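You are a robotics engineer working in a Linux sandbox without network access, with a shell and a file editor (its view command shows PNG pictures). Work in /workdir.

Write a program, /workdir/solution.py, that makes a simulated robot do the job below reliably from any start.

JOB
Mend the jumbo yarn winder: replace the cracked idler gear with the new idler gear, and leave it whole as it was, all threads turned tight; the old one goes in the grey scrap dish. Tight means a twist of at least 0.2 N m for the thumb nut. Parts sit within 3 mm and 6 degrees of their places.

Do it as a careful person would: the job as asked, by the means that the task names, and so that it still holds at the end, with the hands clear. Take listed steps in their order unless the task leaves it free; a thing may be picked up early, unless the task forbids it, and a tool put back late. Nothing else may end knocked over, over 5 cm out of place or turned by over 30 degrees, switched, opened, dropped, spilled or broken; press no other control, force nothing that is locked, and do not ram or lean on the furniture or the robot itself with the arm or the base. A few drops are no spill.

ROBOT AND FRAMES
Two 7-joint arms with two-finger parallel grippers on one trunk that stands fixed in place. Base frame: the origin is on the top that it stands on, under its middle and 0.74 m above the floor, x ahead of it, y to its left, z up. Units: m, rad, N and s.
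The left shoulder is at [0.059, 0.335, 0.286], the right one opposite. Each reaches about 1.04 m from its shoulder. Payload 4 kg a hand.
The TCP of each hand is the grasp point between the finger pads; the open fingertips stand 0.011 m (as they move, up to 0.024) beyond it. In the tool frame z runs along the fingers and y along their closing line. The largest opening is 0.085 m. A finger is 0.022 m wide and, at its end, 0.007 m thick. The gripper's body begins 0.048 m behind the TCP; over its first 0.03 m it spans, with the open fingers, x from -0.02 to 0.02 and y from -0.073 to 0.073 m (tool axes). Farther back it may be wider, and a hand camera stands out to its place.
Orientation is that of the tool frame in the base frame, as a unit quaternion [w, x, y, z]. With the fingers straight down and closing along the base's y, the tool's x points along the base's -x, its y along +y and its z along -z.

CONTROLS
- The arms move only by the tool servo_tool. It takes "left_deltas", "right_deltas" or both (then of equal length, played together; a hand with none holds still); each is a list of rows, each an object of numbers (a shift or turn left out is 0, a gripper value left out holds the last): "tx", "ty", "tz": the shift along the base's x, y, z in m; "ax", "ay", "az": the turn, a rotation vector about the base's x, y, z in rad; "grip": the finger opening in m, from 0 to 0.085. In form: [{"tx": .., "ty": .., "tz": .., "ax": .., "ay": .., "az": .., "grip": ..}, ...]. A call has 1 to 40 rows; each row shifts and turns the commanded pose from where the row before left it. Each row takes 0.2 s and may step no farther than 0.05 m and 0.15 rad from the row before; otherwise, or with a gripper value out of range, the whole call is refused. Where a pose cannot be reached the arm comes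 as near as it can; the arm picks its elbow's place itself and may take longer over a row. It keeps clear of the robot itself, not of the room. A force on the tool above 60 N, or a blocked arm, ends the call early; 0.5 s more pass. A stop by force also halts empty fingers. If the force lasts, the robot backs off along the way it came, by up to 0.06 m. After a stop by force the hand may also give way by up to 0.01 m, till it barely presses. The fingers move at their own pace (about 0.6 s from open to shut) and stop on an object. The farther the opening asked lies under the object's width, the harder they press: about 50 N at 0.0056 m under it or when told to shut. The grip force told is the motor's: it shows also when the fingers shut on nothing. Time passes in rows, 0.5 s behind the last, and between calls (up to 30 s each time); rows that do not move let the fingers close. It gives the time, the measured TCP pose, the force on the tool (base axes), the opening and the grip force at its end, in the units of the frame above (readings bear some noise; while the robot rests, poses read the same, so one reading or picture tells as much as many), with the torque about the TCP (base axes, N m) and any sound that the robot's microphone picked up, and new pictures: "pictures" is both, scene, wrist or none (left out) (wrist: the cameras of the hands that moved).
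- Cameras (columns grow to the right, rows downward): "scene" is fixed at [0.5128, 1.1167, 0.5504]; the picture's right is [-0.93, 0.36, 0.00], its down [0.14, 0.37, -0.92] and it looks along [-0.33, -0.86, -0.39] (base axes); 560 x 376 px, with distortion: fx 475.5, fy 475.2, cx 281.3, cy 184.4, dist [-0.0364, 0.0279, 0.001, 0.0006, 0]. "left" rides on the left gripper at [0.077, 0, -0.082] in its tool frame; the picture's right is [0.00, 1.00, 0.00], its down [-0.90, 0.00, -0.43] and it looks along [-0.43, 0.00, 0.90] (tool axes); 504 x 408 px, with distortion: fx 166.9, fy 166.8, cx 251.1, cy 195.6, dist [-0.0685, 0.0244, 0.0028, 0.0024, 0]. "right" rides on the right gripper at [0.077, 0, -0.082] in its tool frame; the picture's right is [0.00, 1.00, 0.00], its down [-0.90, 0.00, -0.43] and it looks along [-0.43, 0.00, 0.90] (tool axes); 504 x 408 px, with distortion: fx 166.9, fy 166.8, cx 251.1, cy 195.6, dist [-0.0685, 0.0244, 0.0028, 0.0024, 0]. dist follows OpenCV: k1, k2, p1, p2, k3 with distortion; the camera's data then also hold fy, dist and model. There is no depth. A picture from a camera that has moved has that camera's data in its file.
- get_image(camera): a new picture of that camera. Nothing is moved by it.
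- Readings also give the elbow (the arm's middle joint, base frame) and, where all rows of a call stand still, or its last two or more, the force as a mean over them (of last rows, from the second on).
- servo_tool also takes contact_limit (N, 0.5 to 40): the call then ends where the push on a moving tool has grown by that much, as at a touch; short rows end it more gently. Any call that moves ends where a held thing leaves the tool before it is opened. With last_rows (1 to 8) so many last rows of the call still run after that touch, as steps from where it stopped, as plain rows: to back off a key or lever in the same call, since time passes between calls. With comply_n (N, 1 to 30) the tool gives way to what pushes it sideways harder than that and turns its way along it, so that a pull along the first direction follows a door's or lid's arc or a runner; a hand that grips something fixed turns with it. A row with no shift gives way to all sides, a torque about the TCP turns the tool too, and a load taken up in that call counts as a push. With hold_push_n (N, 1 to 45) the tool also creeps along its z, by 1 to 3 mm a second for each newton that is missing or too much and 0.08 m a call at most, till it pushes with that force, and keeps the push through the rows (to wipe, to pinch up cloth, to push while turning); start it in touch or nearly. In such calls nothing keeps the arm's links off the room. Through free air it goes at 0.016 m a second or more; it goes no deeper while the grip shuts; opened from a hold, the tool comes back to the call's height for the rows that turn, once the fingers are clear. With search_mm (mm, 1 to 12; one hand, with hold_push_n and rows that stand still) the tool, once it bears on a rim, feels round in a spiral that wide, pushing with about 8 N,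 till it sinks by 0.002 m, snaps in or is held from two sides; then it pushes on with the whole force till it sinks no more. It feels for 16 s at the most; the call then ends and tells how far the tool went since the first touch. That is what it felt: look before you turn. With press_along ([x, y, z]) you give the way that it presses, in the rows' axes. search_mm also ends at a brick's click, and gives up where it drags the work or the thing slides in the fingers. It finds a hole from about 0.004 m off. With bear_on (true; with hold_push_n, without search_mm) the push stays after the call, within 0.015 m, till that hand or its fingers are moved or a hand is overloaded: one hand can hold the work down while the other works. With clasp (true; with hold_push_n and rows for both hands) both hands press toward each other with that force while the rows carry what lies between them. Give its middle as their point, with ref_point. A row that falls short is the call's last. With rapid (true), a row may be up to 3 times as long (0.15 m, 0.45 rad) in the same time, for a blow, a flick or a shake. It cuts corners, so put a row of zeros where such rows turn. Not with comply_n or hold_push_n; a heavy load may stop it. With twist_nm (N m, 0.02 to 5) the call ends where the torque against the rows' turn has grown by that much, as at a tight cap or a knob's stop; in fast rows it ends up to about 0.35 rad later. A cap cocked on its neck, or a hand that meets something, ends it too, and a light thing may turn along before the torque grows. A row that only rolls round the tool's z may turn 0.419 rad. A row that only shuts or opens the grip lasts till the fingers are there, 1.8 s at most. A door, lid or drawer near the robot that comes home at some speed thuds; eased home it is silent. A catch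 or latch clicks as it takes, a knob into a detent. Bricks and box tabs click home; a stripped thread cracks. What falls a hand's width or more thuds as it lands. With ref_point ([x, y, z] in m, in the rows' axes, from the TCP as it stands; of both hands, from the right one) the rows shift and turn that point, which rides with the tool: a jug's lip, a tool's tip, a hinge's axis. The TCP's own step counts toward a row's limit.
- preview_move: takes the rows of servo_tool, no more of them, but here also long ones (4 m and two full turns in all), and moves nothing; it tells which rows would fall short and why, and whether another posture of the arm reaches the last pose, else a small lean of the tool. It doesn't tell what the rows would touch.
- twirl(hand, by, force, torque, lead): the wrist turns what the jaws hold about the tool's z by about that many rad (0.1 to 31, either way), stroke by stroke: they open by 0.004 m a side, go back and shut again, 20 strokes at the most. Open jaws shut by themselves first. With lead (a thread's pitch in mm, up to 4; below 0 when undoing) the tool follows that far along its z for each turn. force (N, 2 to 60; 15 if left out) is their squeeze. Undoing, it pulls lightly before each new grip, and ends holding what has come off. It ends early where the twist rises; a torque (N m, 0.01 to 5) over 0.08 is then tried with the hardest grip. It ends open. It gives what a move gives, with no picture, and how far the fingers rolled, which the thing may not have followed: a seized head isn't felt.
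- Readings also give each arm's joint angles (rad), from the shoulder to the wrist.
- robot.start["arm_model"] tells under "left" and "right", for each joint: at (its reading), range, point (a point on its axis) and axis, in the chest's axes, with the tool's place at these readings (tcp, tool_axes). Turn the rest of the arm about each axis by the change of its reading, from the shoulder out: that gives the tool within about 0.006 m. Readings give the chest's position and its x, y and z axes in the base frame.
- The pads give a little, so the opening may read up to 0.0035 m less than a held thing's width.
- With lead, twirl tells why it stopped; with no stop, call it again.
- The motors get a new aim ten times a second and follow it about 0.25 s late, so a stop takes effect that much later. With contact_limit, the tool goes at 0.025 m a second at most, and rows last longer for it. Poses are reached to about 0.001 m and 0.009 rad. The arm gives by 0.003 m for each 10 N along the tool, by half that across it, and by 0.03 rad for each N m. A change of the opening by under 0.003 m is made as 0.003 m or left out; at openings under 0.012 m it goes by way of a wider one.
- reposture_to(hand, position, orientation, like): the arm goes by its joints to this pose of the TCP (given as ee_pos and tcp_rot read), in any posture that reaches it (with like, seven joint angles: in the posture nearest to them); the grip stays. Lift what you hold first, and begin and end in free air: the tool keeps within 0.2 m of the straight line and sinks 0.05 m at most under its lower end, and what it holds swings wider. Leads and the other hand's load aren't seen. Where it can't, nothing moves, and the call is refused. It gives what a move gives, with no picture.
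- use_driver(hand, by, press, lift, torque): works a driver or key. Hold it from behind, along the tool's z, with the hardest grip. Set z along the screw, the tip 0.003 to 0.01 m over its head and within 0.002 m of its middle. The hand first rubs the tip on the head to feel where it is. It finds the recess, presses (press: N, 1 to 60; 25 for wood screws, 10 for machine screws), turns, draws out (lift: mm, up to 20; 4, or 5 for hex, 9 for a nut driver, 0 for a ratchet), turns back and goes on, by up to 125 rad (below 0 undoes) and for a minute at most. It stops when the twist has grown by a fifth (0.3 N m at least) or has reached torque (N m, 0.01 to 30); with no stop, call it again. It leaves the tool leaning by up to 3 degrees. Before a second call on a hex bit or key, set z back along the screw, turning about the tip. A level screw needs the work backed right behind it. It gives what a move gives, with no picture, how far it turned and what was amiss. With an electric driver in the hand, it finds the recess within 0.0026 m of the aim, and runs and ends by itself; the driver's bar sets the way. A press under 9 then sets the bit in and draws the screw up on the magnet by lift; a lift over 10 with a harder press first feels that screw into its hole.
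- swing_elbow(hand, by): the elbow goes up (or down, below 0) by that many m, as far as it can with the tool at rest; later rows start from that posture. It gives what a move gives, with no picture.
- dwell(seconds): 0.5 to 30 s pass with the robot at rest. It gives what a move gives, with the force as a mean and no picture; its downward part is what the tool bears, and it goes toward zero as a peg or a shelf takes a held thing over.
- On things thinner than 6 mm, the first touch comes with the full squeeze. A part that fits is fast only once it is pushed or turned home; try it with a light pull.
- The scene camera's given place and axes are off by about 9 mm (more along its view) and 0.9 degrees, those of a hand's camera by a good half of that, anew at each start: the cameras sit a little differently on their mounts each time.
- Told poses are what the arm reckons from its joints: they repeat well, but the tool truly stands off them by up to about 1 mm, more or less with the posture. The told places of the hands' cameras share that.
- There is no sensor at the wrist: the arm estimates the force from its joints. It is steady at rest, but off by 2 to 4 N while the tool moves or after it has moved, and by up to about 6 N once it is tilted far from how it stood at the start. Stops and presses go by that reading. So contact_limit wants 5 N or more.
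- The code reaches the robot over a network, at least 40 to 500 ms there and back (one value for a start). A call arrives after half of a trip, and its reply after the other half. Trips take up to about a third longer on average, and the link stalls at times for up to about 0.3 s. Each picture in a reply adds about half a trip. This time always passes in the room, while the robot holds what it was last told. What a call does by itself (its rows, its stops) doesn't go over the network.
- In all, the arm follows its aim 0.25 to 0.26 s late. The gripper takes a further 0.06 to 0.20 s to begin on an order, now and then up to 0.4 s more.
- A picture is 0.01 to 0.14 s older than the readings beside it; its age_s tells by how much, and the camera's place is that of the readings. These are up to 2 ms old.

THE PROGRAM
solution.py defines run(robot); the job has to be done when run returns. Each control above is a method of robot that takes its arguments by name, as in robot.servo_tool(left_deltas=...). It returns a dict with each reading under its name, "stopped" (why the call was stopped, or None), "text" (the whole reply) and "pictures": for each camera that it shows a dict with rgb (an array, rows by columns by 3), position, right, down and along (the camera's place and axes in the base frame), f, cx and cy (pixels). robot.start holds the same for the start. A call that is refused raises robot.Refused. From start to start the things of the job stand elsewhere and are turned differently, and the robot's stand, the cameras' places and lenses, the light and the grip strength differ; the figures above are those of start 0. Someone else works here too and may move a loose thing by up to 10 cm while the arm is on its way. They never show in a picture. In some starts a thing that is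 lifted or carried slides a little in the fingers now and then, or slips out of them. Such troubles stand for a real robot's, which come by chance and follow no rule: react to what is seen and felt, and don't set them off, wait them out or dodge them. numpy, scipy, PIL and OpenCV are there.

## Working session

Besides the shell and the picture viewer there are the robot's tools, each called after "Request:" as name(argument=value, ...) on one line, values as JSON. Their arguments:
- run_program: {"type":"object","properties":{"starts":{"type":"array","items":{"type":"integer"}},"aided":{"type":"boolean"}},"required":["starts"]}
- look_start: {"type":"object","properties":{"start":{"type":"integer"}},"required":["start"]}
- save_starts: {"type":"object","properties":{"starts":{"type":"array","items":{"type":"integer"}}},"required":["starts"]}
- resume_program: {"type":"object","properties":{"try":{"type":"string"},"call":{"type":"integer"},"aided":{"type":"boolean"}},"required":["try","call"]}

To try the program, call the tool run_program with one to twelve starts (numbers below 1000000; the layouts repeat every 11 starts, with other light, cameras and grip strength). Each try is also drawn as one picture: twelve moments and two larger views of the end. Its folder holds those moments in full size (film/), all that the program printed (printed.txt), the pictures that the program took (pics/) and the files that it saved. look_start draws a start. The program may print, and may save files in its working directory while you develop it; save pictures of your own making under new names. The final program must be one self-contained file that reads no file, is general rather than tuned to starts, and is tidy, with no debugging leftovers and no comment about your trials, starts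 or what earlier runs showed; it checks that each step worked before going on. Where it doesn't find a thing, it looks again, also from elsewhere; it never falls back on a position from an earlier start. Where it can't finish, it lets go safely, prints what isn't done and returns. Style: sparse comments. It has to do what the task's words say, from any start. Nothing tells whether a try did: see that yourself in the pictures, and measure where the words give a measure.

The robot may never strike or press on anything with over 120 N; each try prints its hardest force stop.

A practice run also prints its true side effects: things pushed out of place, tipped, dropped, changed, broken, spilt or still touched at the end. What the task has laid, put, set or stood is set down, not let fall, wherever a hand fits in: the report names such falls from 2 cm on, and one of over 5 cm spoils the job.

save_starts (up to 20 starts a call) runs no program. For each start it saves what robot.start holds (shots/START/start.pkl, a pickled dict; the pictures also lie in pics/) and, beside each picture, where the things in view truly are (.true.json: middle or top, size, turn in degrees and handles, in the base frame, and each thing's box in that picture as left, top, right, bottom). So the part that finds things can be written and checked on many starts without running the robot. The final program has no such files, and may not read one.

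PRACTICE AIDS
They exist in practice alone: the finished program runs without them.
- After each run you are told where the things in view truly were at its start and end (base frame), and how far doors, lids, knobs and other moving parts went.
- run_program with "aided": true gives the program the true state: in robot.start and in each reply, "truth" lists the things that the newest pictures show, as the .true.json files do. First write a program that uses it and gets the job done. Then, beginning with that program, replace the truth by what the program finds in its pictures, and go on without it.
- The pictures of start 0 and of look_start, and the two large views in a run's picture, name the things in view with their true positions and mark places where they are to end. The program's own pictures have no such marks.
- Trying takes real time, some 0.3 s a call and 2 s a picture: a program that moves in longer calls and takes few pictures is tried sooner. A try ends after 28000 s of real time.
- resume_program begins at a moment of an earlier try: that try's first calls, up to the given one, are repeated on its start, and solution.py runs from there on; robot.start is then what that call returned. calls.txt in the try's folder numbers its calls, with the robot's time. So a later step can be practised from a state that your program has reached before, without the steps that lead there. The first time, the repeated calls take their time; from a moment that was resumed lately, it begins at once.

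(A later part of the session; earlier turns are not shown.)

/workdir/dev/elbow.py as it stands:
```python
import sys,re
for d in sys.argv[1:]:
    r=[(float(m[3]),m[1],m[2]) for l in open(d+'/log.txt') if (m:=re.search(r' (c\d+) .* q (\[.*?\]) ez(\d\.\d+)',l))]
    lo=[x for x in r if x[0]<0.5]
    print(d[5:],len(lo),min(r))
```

Request:
run_program(starts=[130,131,132,133,134,135,136,137,138,139,140,141], aided=true)

```text
start 130: the program ran to its end; ended at 887 s after 408 calls; force stops 0; side effects: none; picture: runs/032_start130/film.png
truly, at the start (base frame, m): crank wheel middle [0.22, 0.45, 0.054], turned 90.0 degrees; spindle gear middle [0.22, 0.583, 0.05], turned 108.0 degrees; idler gear middle [0.291, 0.29, 0.014], turned -136.0 degrees; gear bridge middle [0.22, 0.561, 0.055], turned 90.0 degrees; winding head middle [0.22, 0.584, 0.125], turned 108.0 degrees; axle cap middle [0.22, 0.45, 0.051], turned 90.0 degrees; thumb nut middle [0.27, 0.537, 0.068], turned 90.0 degrees; thumb nut middle [0.17, 0.537, 0.068], turned 90.0 degrees; cracked idler gear middle [0.218, 0.537, 0.035], turned 90.0 degrees; grey scrap dish top [0.22, 0.16, 0.003], turned 90.0 degrees
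truly, at the end (base frame, m): crank wheel middle [0.22, 0.45, 0.054], turned 90.0 degrees; idler gear middle [0.22, 0.537, 0.035], turned 146.0 degrees; gear bridge middle [0.22, 0.561, 0.055], turned 90.0 degrees; winding head middle [0.22, 0.584, 0.125], turned 107.0 degrees; axle cap middle [0.22, 0.45, 0.051], turned 90.0 degrees; thumb nut middle [0.27, 0.537, 0.068], turned -146.0 degrees; thumb nut middle [0.17, 0.537, 0.068], turned -116.0 degrees; cracked idler gear middle [0.219, 0.161, 0.018], turned 76.0 degrees; grey scrap dish top [0.22, 0.16, 0.003], turned 90.0 degrees; grey scrap dish middle [0.22, 0.16, 0.011], turned 90.0 degrees; folded orange t-shirt middle [0.204, -0.143, 0.052], turned 90.0 degrees; folded orange t-shirt middle [0.202, -0.15, 0.031], turned 91.0 degrees; folded orange t-shirt middle [0.214, -0.144, 0.01], turned 89.0 degrees; winder leaflet middle [-0.155, 0.395, 0.133], turned 97.0 degrees
t 885.8 looks 58

start 131: the program ran to its end; ended at 837 s after 406 calls; force stops 0; side effects: none; picture: runs/032_start131/film.png
truly, at the start (base frame, m): crank wheel middle [0.47, 0.1, 0.054], turned 90.0 degrees; spindle gear middle [0.47, 0.233, 0.05], turned 108.0 degrees; idler gear middle [0.363, -0.069, 0.014], turned -135.0 degrees; gear bridge middle [0.47, 0.211, 0.055], turned 90.0 degrees; winding head middle [0.47, 0.234, 0.125], turned 108.0 degrees; axle cap middle [0.47, 0.1, 0.051], turned 90.0 degrees; thumb nut middle [0.52, 0.187, 0.068], turned 90.0 degrees; thumb nut middle [0.42, 0.187, 0.068], turned 90.0 degrees; cracked idler gear middle [0.468, 0.187, 0.035], turned 90.0 degrees; grey scrap dish top [0.47, -0.19, 0.003], turned 90.0 degrees; grey scrap dish middle [0.47, -0.19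, 0.011], turned 90.0 degrees; winder leaflet middle [0.177, -0.051, 0.133], turned 85.0 degrees
truly, at the end (base frame, m): crank wheel middle [0.47, 0.1, 0.054], turned 90.0 degrees; spindle gear middle [0.47, 0.233, 0.05], turned 107.0 degrees; idler gear middle [0.47, 0.186, 0.035], turned -159.0 degrees; gear bridge middle [0.47, 0.211, 0.055], turned 90.0 degrees; winding head middle [0.47, 0.234, 0.125], turned 107.0 degrees; axle cap middle [0.47, 0.1, 0.051], turned 90.0 degrees; thumb nut middle [0.52, 0.187, 0.068], turned -136.0 degrees; thumb nut middle [0.42, 0.187, 0.068], turned 178.0 degrees; cracked idler gear middle [0.468, -0.189, 0.018], turned 71.0 degrees; grey scrap dish top [0.47, -0.19, 0.003], turned 90.0 degrees; grey scrap dish middle [0.47, -0.19, 0.011], turned 90.0 degrees; winder leaflet middle [0.177, -0.051, 0.133], turned 85.0 degrees; folded orange t-shirt middle [0.454, -0.493, 0.052], turned 90.0 degrees; folded orange t-shirt middle [0.452, -0.5, 0.031], turned 91.0 degrees; folded orange t-shirt middle [0.464, -0.494, 0.01], turned 89.0 degrees
t 836.5 looks 58

start 132: the program ran to its end; ended at 885 s after 424 calls; force stops 0; side effects: none; picture: runs/032_start132/film.png
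truly, at the start (base frame, m): crank wheel middle [0.22, 0.45, 0.054], turned 90.0 degrees; spindle gear middle [0.22, 0.583, 0.05], turned 108.0 degrees; idler gear middle [0.165, 0.298, 0.014], turned -140.0 degrees; gear bridge middle [0.22, 0.561, 0.055], turned 90.0 degrees; winding head middle [0.22, 0.584, 0.125], turned 108.0 degrees; axle cap middle [0.22, 0.45, 0.051], turned 90.0 degrees; thumb nut middle [0.27, 0.537, 0.068], turned 90.0 degrees; thumb nut middle [0.17, 0.537, 0.068], turned 90.0 degrees; cracked idler gear middle [0.218, 0.537, 0.035], turned 90.0 degrees; grey scrap dish top [0.22, 0.16, 0.003], turned 90.0 degrees
truly, at the end (base frame, m): crank wheel middle [0.22, 0.45, 0.054], turned 90.0 degrees; spindle gear middle [0.22, 0.583, 0.05], turned 108.0 degrees; idler gear middle [0.22, 0.537, 0.035], turned 145.0 degrees; gear bridge middle [0.22, 0.561, 0.055], turned 90.0 degrees; winding head middle [0.22, 0.584, 0.125], turned 108.0 degrees; axle cap middle [0.22, 0.45, 0.051], turned 90.0 degrees; thumb nut middle [0.27, 0.537, 0.068], turned -141.0 degrees; thumb nut middle [0.17, 0.537, 0.068], turned -139.0 degrees; cracked idler gear middle [0.218, 0.161, 0.018], turned 75.0 degrees; grey scrap dish top [0.22, 0.16, 0.003], turned 90.0 degrees; grey scrap dish middle [0.22, 0.16, 0.011], turned 90.0 degrees; folded orange t-shirt middle [0.204, -0.143, 0.052], turned 90.0 degrees; folded orange t-shirt middle [0.202, -0.15, 0.031], turned 91.0 degrees; folded orange t-shirt middle [0.214, -0.144, 0.01], turned 89.0 degrees
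t 885.0 looks 63

start 133: the program ran to its end; ended at 1046 s after 447 calls; force stops 0; side effects: none; picture: runs/032_start133/film.png
truly, at the start (base frame, m): crank wheel middle [0.198, -0.368, 0.054], turned -45.0 degrees; spindle gear middle [0.292, -0.462, 0.05], turned -27.0 degrees; idler gear middle [0.43, -0.353, 0.014], turned 147.0 degrees; gear bridge middle [0.277, -0.446, 0.055], turned -45.0 degrees; winding head middle [0.293, -0.462, 0.125], turned -27.0 degrees; axle cap middle [0.198, -0.368, 0.051], turned -45.0 degrees; thumb nut middle [0.224, -0.464, 0.068], turned -45.0 degrees; thumb nut middle [0.295, -0.393, 0.068], turned -45.0 degrees; cracked idler gear middle [0.261, -0.428, 0.035], turned -45.0 degrees; grey scrap dish top [0.11, -0.169, 0.003], turned 128.0 degrees; winder leaflet middle [0.379, 0.018, 0.133], turned -38.0 degrees
truly, at the end (base frame, m): crank wheel middle [0.198, -0.368, 0.054], turned -45.0 degrees; spindle gear middle [0.292, -0.462, 0.05], turned -26.0 degrees; idler gear middle [0.26, -0.429, 0.035], turned 93.0 degrees; gear bridge middle [0.277, -0.446, 0.055], turned -45.0 degrees; winding head middle [0.293, -0.462, 0.125], turned -25.0 degrees; axle cap middle [0.198, -0.368, 0.051], turned -45.0 degrees; thumb nut middle [0.224, -0.464, 0.068], turned 82.0 degrees; thumb nut middle [0.295, -0.393, 0.068], turned 84.0 degrees; cracked idler gear middle [0.11, -0.165, 0.018], turned 55.0 degrees; grey scrap dish top [0.11, -0.169, 0.003], turned 128.0 degrees; grey scrap dish middle [0.11, -0.169, 0.011], turned 128.0 degrees; winder leaflet middle [0.379, 0.018, 0.133], turned -38.0 degrees
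t 1045.8 looks 58

start 134: the program ran to its end; ended at 1025 s after 413 calls; force stops 0; side effects: none; picture: runs/032_start134/film.png
truly, at the start (base frame, m): crank wheel middle [0.22, 0.45, 0.054], turned 90.0 degrees; idler gear middle [0.332, 0.287, 0.014], turned -119.0 degrees; gear bridge middle [0.22, 0.561, 0.055], turned 90.0 degrees; winding head middle [0.22, 0.584, 0.125], turned 108.0 degrees; axle cap middle [0.22, 0.45, 0.051], turned 90.0 degrees; thumb nut middle [0.27, 0.537, 0.068], turned 90.0 degrees; thumb nut middle [0.17, 0.537, 0.068], turned 90.0 degrees; cracked idler gear middle [0.218, 0.537, 0.035], turned 90.0 degrees; grey scrap dish top [0.202, 0.264, 0.003], turned 173.0 degrees; folded orange t-shirt middle [0.204, -0.143, 0.052], turned 90.0 degrees; folded orange t-shirt middle [0.202, -0.15, 0.031], turned 91.0 degrees; folded orange t-shirt middle [0.214, -0.144, 0.01], turned 89.0 degrees
truly, at the end (base frame, m): crank wheel middle [0.22, 0.45, 0.054], turned 90.0 degrees; idler gear middle [0.22, 0.537, 0.035], turned 173.0 degrees; gear bridge middle [0.22, 0.561, 0.055], turned 90.0 degrees; winding head middle [0.22, 0.584, 0.125], turned 107.0 degrees; axle cap middle [0.22, 0.45, 0.051], turned 90.0 degrees; thumb nut middle [0.27, 0.537, 0.068], turned -138.0 degrees; thumb nut middle [0.17, 0.537, 0.068], turned -132.0 degrees; cracked idler gear middle [0.202, 0.264, 0.018], turned 97.0 degrees; grey scrap dish top [0.202, 0.264, 0.003], turned 173.0 degrees; grey scrap dish middle [0.202, 0.264, 0.011], turned 173.0 degrees; winder leaflet middle [-0.139, 0.387, 0.133], turned 95.0 degrees; folded orange t-shirt middle [0.204, -0.143, 0.052], turned 90.0 degrees
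t 1021.7 looks 58

start 135: the program ran to its end; ended at 839 s after 343 calls; force stops 1, the hardest at 70 N; side effects: none; picture: runs/032_start135/film.png
truly, at the start (base frame, m): crank wheel middle [0.47, 0.1, 0.054], turned 90.0 degrees; spindle gear middle [0.47, 0.233, 0.05], turned 108.0 degrees; idler gear middle [0.353, -0.029, 0.014], turned 66.0 degrees; gear bridge middle [0.47, 0.211, 0.055], turned 90.0 degrees; winding head middle [0.47, 0.234, 0.125], turned 108.0 degrees; axle cap middle [0.47, 0.1, 0.051], turned 90.0 degrees; thumb nut middle [0.52, 0.187, 0.068], turned 90.0 degrees; thumb nut middle [0.42, 0.187, 0.068], turned 90.0 degrees; cracked idler gear middle [0.468, 0.187, 0.035], turned 90.0 degrees; grey scrap dish top [0.47, -0.19, 0.003], turned 90.0 degrees; winder leaflet middle [0.159, -0.019, 0.133], turned 90.0 degrees; grey scrap dish middle [0.47, -0.19, 0.011], turned 90.0 degrees
truly, at the end (base frame, m): crank wheel middle [0.47, 0.1, 0.054], turned 90.0 degrees; spindle gear middle [0.47, 0.233, 0.05], turned 108.0 degrees; idler gear middle [0.353, -0.029, 0.014], turned 66.0 degrees; gear bridge middle [0.346, 0.438, 0.005], turned 84.0 degrees; winding head middle [0.313, 0.277, 0.062], turned 117.0 degrees; axle cap middle [0.47, 0.1, 0.051], turned 90.0 degrees; thumb nut middle [0.355, 0.139, 0.008], turned 109.0 degrees; thumb nut middle [0.484, 0.385, 0.008], turned 178.0 degrees; cracked idler gear middle [0.468, 0.187, 0.035], turned 90.0 degrees; grey scrap dish top [0.47, -0.19, 0.003], turned 90.0 degrees; grey scrap dish middle [0.47, -0.19, 0.011], turned 90.0 degrees; winder leaflet middle [0.159, -0.019, 0.133], turned 90.0 degrees; folded orange t-shirt middle [0.454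, -0.493, 0.052], turned 90.0 degrees; folded orange t-shirt middle [0.452, -0.5, 0.031], turned 91.0 degrees
Stopped because the cracked gear was not found. Not done: find the part that got away; put the cracked gear in the dish; put on the new gear; put back the gear bridge; put back a thumb nut; put back a thumb nut; tighten a thumb nut; tighten a thumb nut; put back the winding head; check the result
t 820.6 looks 78

start 136: the program ran to its end; ended at 560 s after 244 calls; force stops 0; side effects: none; picture: runs/032_start136/film.png
truly, at the start (base frame, m): crank wheel middle [0.22, 0.45, 0.054], turned 90.0 degrees; idler gear middle [0.352, 0.373, 0.014], turned 50.0 degrees; gear bridge middle [0.22, 0.561, 0.055], turned 90.0 degrees; winding head middle [0.22, 0.584, 0.125], turned 108.0 degrees; axle cap middle [0.22, 0.45, 0.051], turned 90.0 degrees; thumb nut middle [0.27, 0.537, 0.068], turned 90.0 degrees; thumb nut middle [0.17, 0.537, 0.068], turned 90.0 degrees; cracked idler gear middle [0.218, 0.537, 0.035], turned 90.0 degrees; grey scrap dish top [0.274, 0.214, 0.003], turned -145.0 degrees
truly, at the end (base frame, m): crank wheel middle [0.22, 0.45, 0.054], turned 90.0 degrees; spindle gear middle [0.22, 0.583, 0.05], turned 108.0 degrees; idler gear middle [0.22, 0.537, 0.035], turned -48.0 degrees; gear bridge middle [0.06, 0.112, 0.005], turned 44.0 degrees; winding head middle [0.071, 0.582, 0.062], turned 128.0 degrees; axle cap middle [0.22, 0.45, 0.051], turned 90.0 degrees; thumb nut middle [0.088, 0.69, 0.008], turned 166.0 degrees; thumb nut middle [0.23, 0.726, 0.008], turned 106.0 degrees; cracked idler gear middle [0.273, 0.214, 0.018], turned 94.0 degrees; grey scrap dish top [0.274, 0.214, 0.003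], turned -145.0 degrees; grey scrap dish middle [0.274, 0.214, 0.011], turned -145.0 degrees; folded orange t-shirt middle [0.204, -0.143, 0.052], turned 90.0 degrees; folded orange t-shirt middle [0.202, -0.15, 0.031], turned 91.0 degrees; folded orange t-shirt middle [0.214, -0.144, 0.01], turned 89.0 degrees
Stopped because the gear bridge was not found. Not done: find the part that got away; put back the gear bridge; put back a thumb nut; put back a thumb nut; tighten a thumb nut; tighten a thumb nut; put back the winding head; check the result
t 541.1 looks 45

start 137: the program ran to its end; ended at 922 s after 408 calls; force stops 0; side effects: none; picture: runs/032_start137/film.png
truly, at the start (base frame, m): crank wheel middle [0.47, 0.1, 0.054], turned 90.0 degrees; spindle gear middle [0.47, 0.233, 0.05], turned 108.0 degrees; idler gear middle [0.422, -0.06, 0.014], turned 81.0 degrees; gear bridge middle [0.47, 0.211, 0.055], turned 90.0 degrees; winding head middle [0.47, 0.234, 0.125], turned 108.0 degrees; axle cap middle [0.47, 0.1, 0.051], turned 90.0 degrees; thumb nut middle [0.52, 0.187, 0.068], turned 90.0 degrees; thumb nut middle [0.42, 0.187, 0.068], turned 90.0 degrees; cracked idler gear middle [0.468, 0.187, 0.035], turned 90.0 degrees; grey scrap dish top [0.47, -0.19, 0.003], turned 90.0 degrees; winder leaflet middle [0.199, -0.017, 0.133], turned 102.0 degrees
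truly, at the end (base frame, m): crank wheel middle [0.47, 0.1, 0.054], turned 90.0 degrees; idler gear middle [0.471, 0.187, 0.035], turned 34.0 degrees; gear bridge middle [0.47, 0.211, 0.055], turned 90.0 degrees; winding head middle [0.47, 0.234, 0.125], turned 108.0 degrees; axle cap middle [0.47, 0.1, 0.051], turned 90.0 degrees; thumb nut middle [0.52, 0.187, 0.068], turned 178.0 degrees; thumb nut middle [0.42, 0.187, 0.068], turned -153.0 degrees; cracked idler gear middle [0.469, -0.189, 0.018], turned 71.0 degrees; grey scrap dish top [0.47, -0.19, 0.003], turned 90.0 degrees; grey scrap dish middle [0.47, -0.19, 0.011], turned 90.0 degrees; winder leaflet middle [0.199, -0.017, 0.133], turned 102.0 degrees; folded orange t-shirt middle [0.454, -0.493, 0.052], turned 90.0 degrees; folded orange t-shirt middle [0.452, -0.5, 0.031], turned 91.0 degrees; folded orange t-shirt middle [0.464, -0.494, 0.01], turned 89.0 degrees
t 919.6 looks 59

start 138: the program ran to its end; ended at 1037 s after 489 calls; force stops 0; side effects: none; picture: runs/032_start138/film.png
truly, at the start (base frame, m): crank wheel middle [0.22, 0.45, 0.054], turned 90.0 degrees; spindle gear middle [0.22, 0.583, 0.05], turned 108.0 degrees; idler gear middle [0.306, 0.287, 0.014], turned 43.0 degrees; gear bridge middle [0.22, 0.561, 0.055], turned 90.0 degrees; winding head middle [0.22, 0.584, 0.125], turned 108.0 degrees; axle cap middle [0.22, 0.45, 0.051], turned 90.0 degrees; thumb nut middle [0.27, 0.537, 0.068], turned 90.0 degrees; thumb nut middle [0.17, 0.537, 0.068], turned 90.0 degrees; cracked idler gear middle [0.218, 0.537, 0.035], turned 90.0 degrees; grey scrap dish top [0.172, 0.227, 0.003], turned -93.0 degrees
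truly, at the end (base frame, m): crank wheel middle [0.22, 0.45, 0.054], turned 90.0 degrees; idler gear middle [0.22, 0.536, 0.035], turned -159.0 degrees; gear bridge middle [0.22, 0.561, 0.055], turned 90.0 degrees; winding head middle [0.22, 0.584, 0.125], turned 106.0 degrees; axle cap middle [0.22, 0.45, 0.051], turned 90.0 degrees; thumb nut middle [0.27, 0.537, 0.068], turned -145.0 degrees; thumb nut middle [0.17, 0.537, 0.068], turned -114.0 degrees; cracked idler gear middle [0.177, 0.225, 0.018], turned 81.0 degrees; grey scrap dish top [0.172, 0.227, 0.003], turned -93.0 degrees; grey scrap dish middle [0.172, 0.227, 0.011], turned -93.0 degrees; winder leaflet middle [-0.159, 0.457, 0.133], turned 81.0 degrees; folded orange t-shirt middle [0.204, -0.143, 0.052], turned 90.0 degrees; folded orange t-shirt middle [0.202, -0.15, 0.031], turned 91.0 degrees; folded orange t-shirt middle [0.214, -0.144, 0.01], turned 89.0 degrees
t 1035.7 looks 80

start 139: the program ran to its end; ended at 964 s after 445 calls; force stops 0; side effects: none; picture: runs/032_start139/film.png
truly, at the start (base frame, m): crank wheel middle [0.47, 0.1, 0.054], turned 90.0 degrees; spindle gear middle [0.47, 0.233, 0.05], turned 108.0 degrees; idler gear middle [0.493, -0.068, 0.014], turned 147.0 degrees; gear bridge middle [0.47, 0.211, 0.055], turned 90.0 degrees; winding head middle [0.47, 0.234, 0.125], turned 108.0 degrees; axle cap middle [0.47, 0.1, 0.051], turned 90.0 degrees; thumb nut middle [0.52, 0.187, 0.068], turned 90.0 degrees; thumb nut middle [0.42, 0.187, 0.068], turned 90.0 degrees; cracked idler gear middle [0.468, 0.187, 0.035], turned 90.0 degrees; grey scrap dish top [0.47, -0.19, 0.003], turned 90.0 degrees; winder leaflet middle [0.187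, 0.025, 0.133], turned 98.0 degrees; grey scrap dish middle [0.47, -0.19, 0.011], turned 90.0 degrees
truly, at the end (base frame, m): crank wheel middle [0.47, 0.1, 0.054], turned 90.0 degrees; idler gear middle [0.47, 0.187, 0.035], turned 90.0 degrees; gear bridge middle [0.47, 0.211, 0.055], turned 90.0 degrees; winding head middle [0.47, 0.234, 0.125], turned 108.0 degrees; axle cap middle [0.47, 0.1, 0.051], turned 90.0 degrees; thumb nut middle [0.52, 0.187, 0.068], turned -137.0 degrees; thumb nut middle [0.42, 0.187, 0.068], turned -123.0 degrees; cracked idler gear middle [0.468, -0.189, 0.018], turned 71.0 degrees; grey scrap dish top [0.47, -0.19, 0.003], turned 90.0 degrees; grey scrap dish middle [0.47, -0.19, 0.011], turned 90.0 degrees; winder leaflet middle [0.187, 0.025, 0.133], turned 98.0 degrees; folded orange t-shirt middle [0.454, -0.493, 0.052], turned 90.0 degrees; folded orange t-shirt middle [0.452, -0.5, 0.031], turned 91.0 degrees; folded orange t-shirt middle [0.464, -0.494, 0.01], turned 89.0 degrees
t 962.7 looks 69

start 140: the program ran to its end; ended at 914 s after 427 calls; force stops 0; side effects: none; picture: runs/032_start140/film.png
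truly, at the start (base frame, m): crank wheel middle [0.22, 0.45, 0.054], turned 90.0 degrees; spindle gear middle [0.22, 0.583, 0.05], turned 108.0 degrees; idler gear middle [0.166, 0.276, 0.014], turned -75.0 degrees; gear bridge middle [0.22, 0.561, 0.055], turned 90.0 degrees; winding head middle [0.22, 0.584, 0.125], turned 108.0 degrees; axle cap middle [0.22, 0.45, 0.051], turned 90.0 degrees; thumb nut middle [0.27, 0.537, 0.068], turned 90.0 degrees; thumb nut middle [0.17, 0.537, 0.068], turned 90.0 degrees; cracked idler gear middle [0.218, 0.537, 0.035], turned 90.0 degrees; grey scrap dish top [0.22, 0.16, 0.003], turned 90.0 degrees; folded orange t-shirt middle [0.204, -0.143, 0.052], turned 90.0 degrees; grey scrap dish middle [0.22, 0.16, 0.011], turned 90.0 degrees; folded orange t-shirt middle [0.202, -0.15, 0.031], turned 91.0 degrees; folded orange t-shirt middle [0.214, -0.144, 0.01], turned 89.0 degrees
truly, at the end (base frame, m): crank wheel middle [0.22, 0.45, 0.054], turned 90.0 degrees; spindle gear middle [0.22, 0.583, 0.05], turned 107.0 degrees; idler gear middle [0.22, 0.537, 0.035], turned -159.0 degrees; gear bridge middle [0.22, 0.561, 0.055], turned 90.0 degrees; winding head middle [0.22, 0.584, 0.125], turned 106.0 degrees; axle cap middle [0.22, 0.45, 0.051], turned 90.0 degrees; thumb nut middle [0.27, 0.537, 0.068], turned -148.0 degrees; thumb nut middle [0.17, 0.537, 0.068], turned 42.0 degrees; cracked idler gear middle [0.219, 0.162, 0.018], turned 76.0 degrees; grey scrap dish top [0.22, 0.16, 0.003], turned 90.0 degrees; grey scrap dish middle [0.22, 0.16, 0.011], turned 90.0 degrees; folded orange t-shirt middle [0.204, -0.143, 0.052], turned 90.0 degrees; folded orange t-shirt middle [0.202, -0.15, 0.031], turned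 91.0 degrees; folded orange t-shirt middle [0.214, -0.144, 0.01], turned 89.0 degrees
t 913.8 looks 63

start 141: the program ran to its end; ended at 1247 s after 543 calls; force stops 0; side effects: none; picture: runs/032_start141/film.png
truly, at the start (base frame, m): crank wheel middle [0.22, 0.45, 0.054], turned 90.0 degrees; spindle gear middle [0.22, 0.583, 0.05], turned 108.0 degrees; idler gear middle [0.291, 0.29, 0.014], turned -136.0 degrees; gear bridge middle [0.22, 0.561, 0.055], turned 90.0 degrees; winding head middle [0.22, 0.584, 0.125], turned 108.0 degrees; axle cap middle [0.22, 0.45, 0.051], turned 90.0 degrees; thumb nut middle [0.27, 0.537, 0.068], turned 90.0 degrees; thumb nut middle [0.17, 0.537, 0.068], turned 90.0 degrees; cracked idler gear middle [0.218, 0.537, 0.035], turned 90.0 degrees; grey scrap dish top [0.22, 0.16, 0.003], turned 90.0 degrees
truly, at the end (base frame, m): crank wheel middle [0.22, 0.45, 0.054], turned 90.0 degrees; spindle gear middle [0.22, 0.583, 0.05], turned 107.0 degrees; idler gear middle [0.22, 0.537, 0.035], turned 63.0 degrees; gear bridge middle [0.22, 0.561, 0.055], turned 90.0 degrees; winding head middle [0.22, 0.584, 0.125], turned 107.0 degrees; axle cap middle [0.22, 0.45, 0.051], turned 90.0 degrees; thumb nut middle [0.27, 0.537, 0.068], turned -149.0 degrees; thumb nut middle [0.17, 0.537, 0.068], turned -93.0 degrees; cracked idler gear middle [0.219, 0.161, 0.018], turned 76.0 degrees; grey scrap dish top [0.22, 0.16, 0.003], turned 90.0 degrees; grey scrap dish middle [0.22, 0.16, 0.011], turned 90.0 degrees; folded orange t-shirt middle [0.204, -0.143, 0.052], turned 90.0 degrees; folded orange t-shirt middle [0.202, -0.15, 0.031], turned 91.0 degrees
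t 1245.2 looks 91
```

```bash
cd /workdir; dev/py dev/rec2.py runs/032* | cut -c1-600; dev/py dev/elbow.py runs/032* | awk '$2>0'; grep -n "the force on the tool" runs/032_start135/log.txt | grep -v "as much as was asked" | cut -c1-300
```

```text
== 032_start130 
== 032_start131 
== 032_start132 c199!! fetch Anew()
== 032_start133 c351 SHORT | c352 SHORT | c353 SHORT | c354 SHORT | c355 SHORT | c356 SHORT | c358 SHORT | c359 SHORT | c360 SHORT | c361 SHORT | c362 SHORT | c363 SHORT | c372 SHORT | c373 SHORT | c374 SHORT | c375 SHORT | c376 SHORT | c377 SHORT | c379 SHORT | c380 SHORT | c381 SHORT | c382 SHORT | c383 SHORT | c384 SHORT
== 032_start134 
== 032_start135 slid | c153!! confirm Anew() | found 1.02 [0.4838 0.3852 0.0085] t0 err[-0.4 0.2 0.1] true-t0 | 
  c202 SLIP (470.0 187.7 80.3 y-90.3 t0.2) | c202!! ease Anew() | c342!! locate Failed('the cracked gear was not found')
== 032_start136 c220!! confirm Anew() | c243!! locate Failed('the gear bridge was not found')
== 032_start137 hunt scrap dish [0.473  0.
== 032_start138 slid | slid | c206!! aim_at_seat Anew() | slid | c228!! confirm Anew() | found 1.09 [0.221 0.7771 0.0104] t0 err[1.2 0.2 1.3] true-t0 | slid | c353!! aim_at_seat Anew() | slid
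== 032_start139 c204!! confirm Anew() | found 1.02 [ 0.5785 -0.0572 0.0099] t0 err[ 0.7 -1.1 0.8] true-t0
== 032_start140 slid | c201!! fetch Anew()
== 032_start141 hunt scrap dish [0.218  0. | plan L15 P15 W24 >0 | c244!! fetch Anew() | c351!! confirm Anew() | found 0.98 [0.12 0.7366 0.0097] t29 err[-2.2 -0.6 1.4] true-t0 | plan L10 P19 W27 >0
032_start131 10 (0.45, 'c109', '[1.23, 1.17, 1.62, 2.04, -1.19, 1.44, -1.31]')
032_start135 4 (0.45, 'c53', '[1.03, 1.15, 1.46, 1.72, -1.15, 1.41, -1.56]')
032_start137 12 (0.43, 'c111', '[1.23, 1.22, 1.68, 2.04, -1.21, 1.5, -1.29]')
032_start139 21 (0.44, 'c107', '[1.23, 1.18, 1.64, 2.04, -1.19, 1.46, -1.31]')
535: 438.0 c203         . servo 8  (470.0 187.6 80.6 y-90.2 t0.3) w8.1 g46 F [-0.4, 0.0, 0.7] Tz -0.11 q [0.61, 0.62, 0.4, 1.87, -0.34, 0.72, 1.56] ez0.63 stops so far: 1, the hardest at 70 N | stopped in row 4 (left hand): the force on the tool passed its limit at 70 N (the readings are from after 
```

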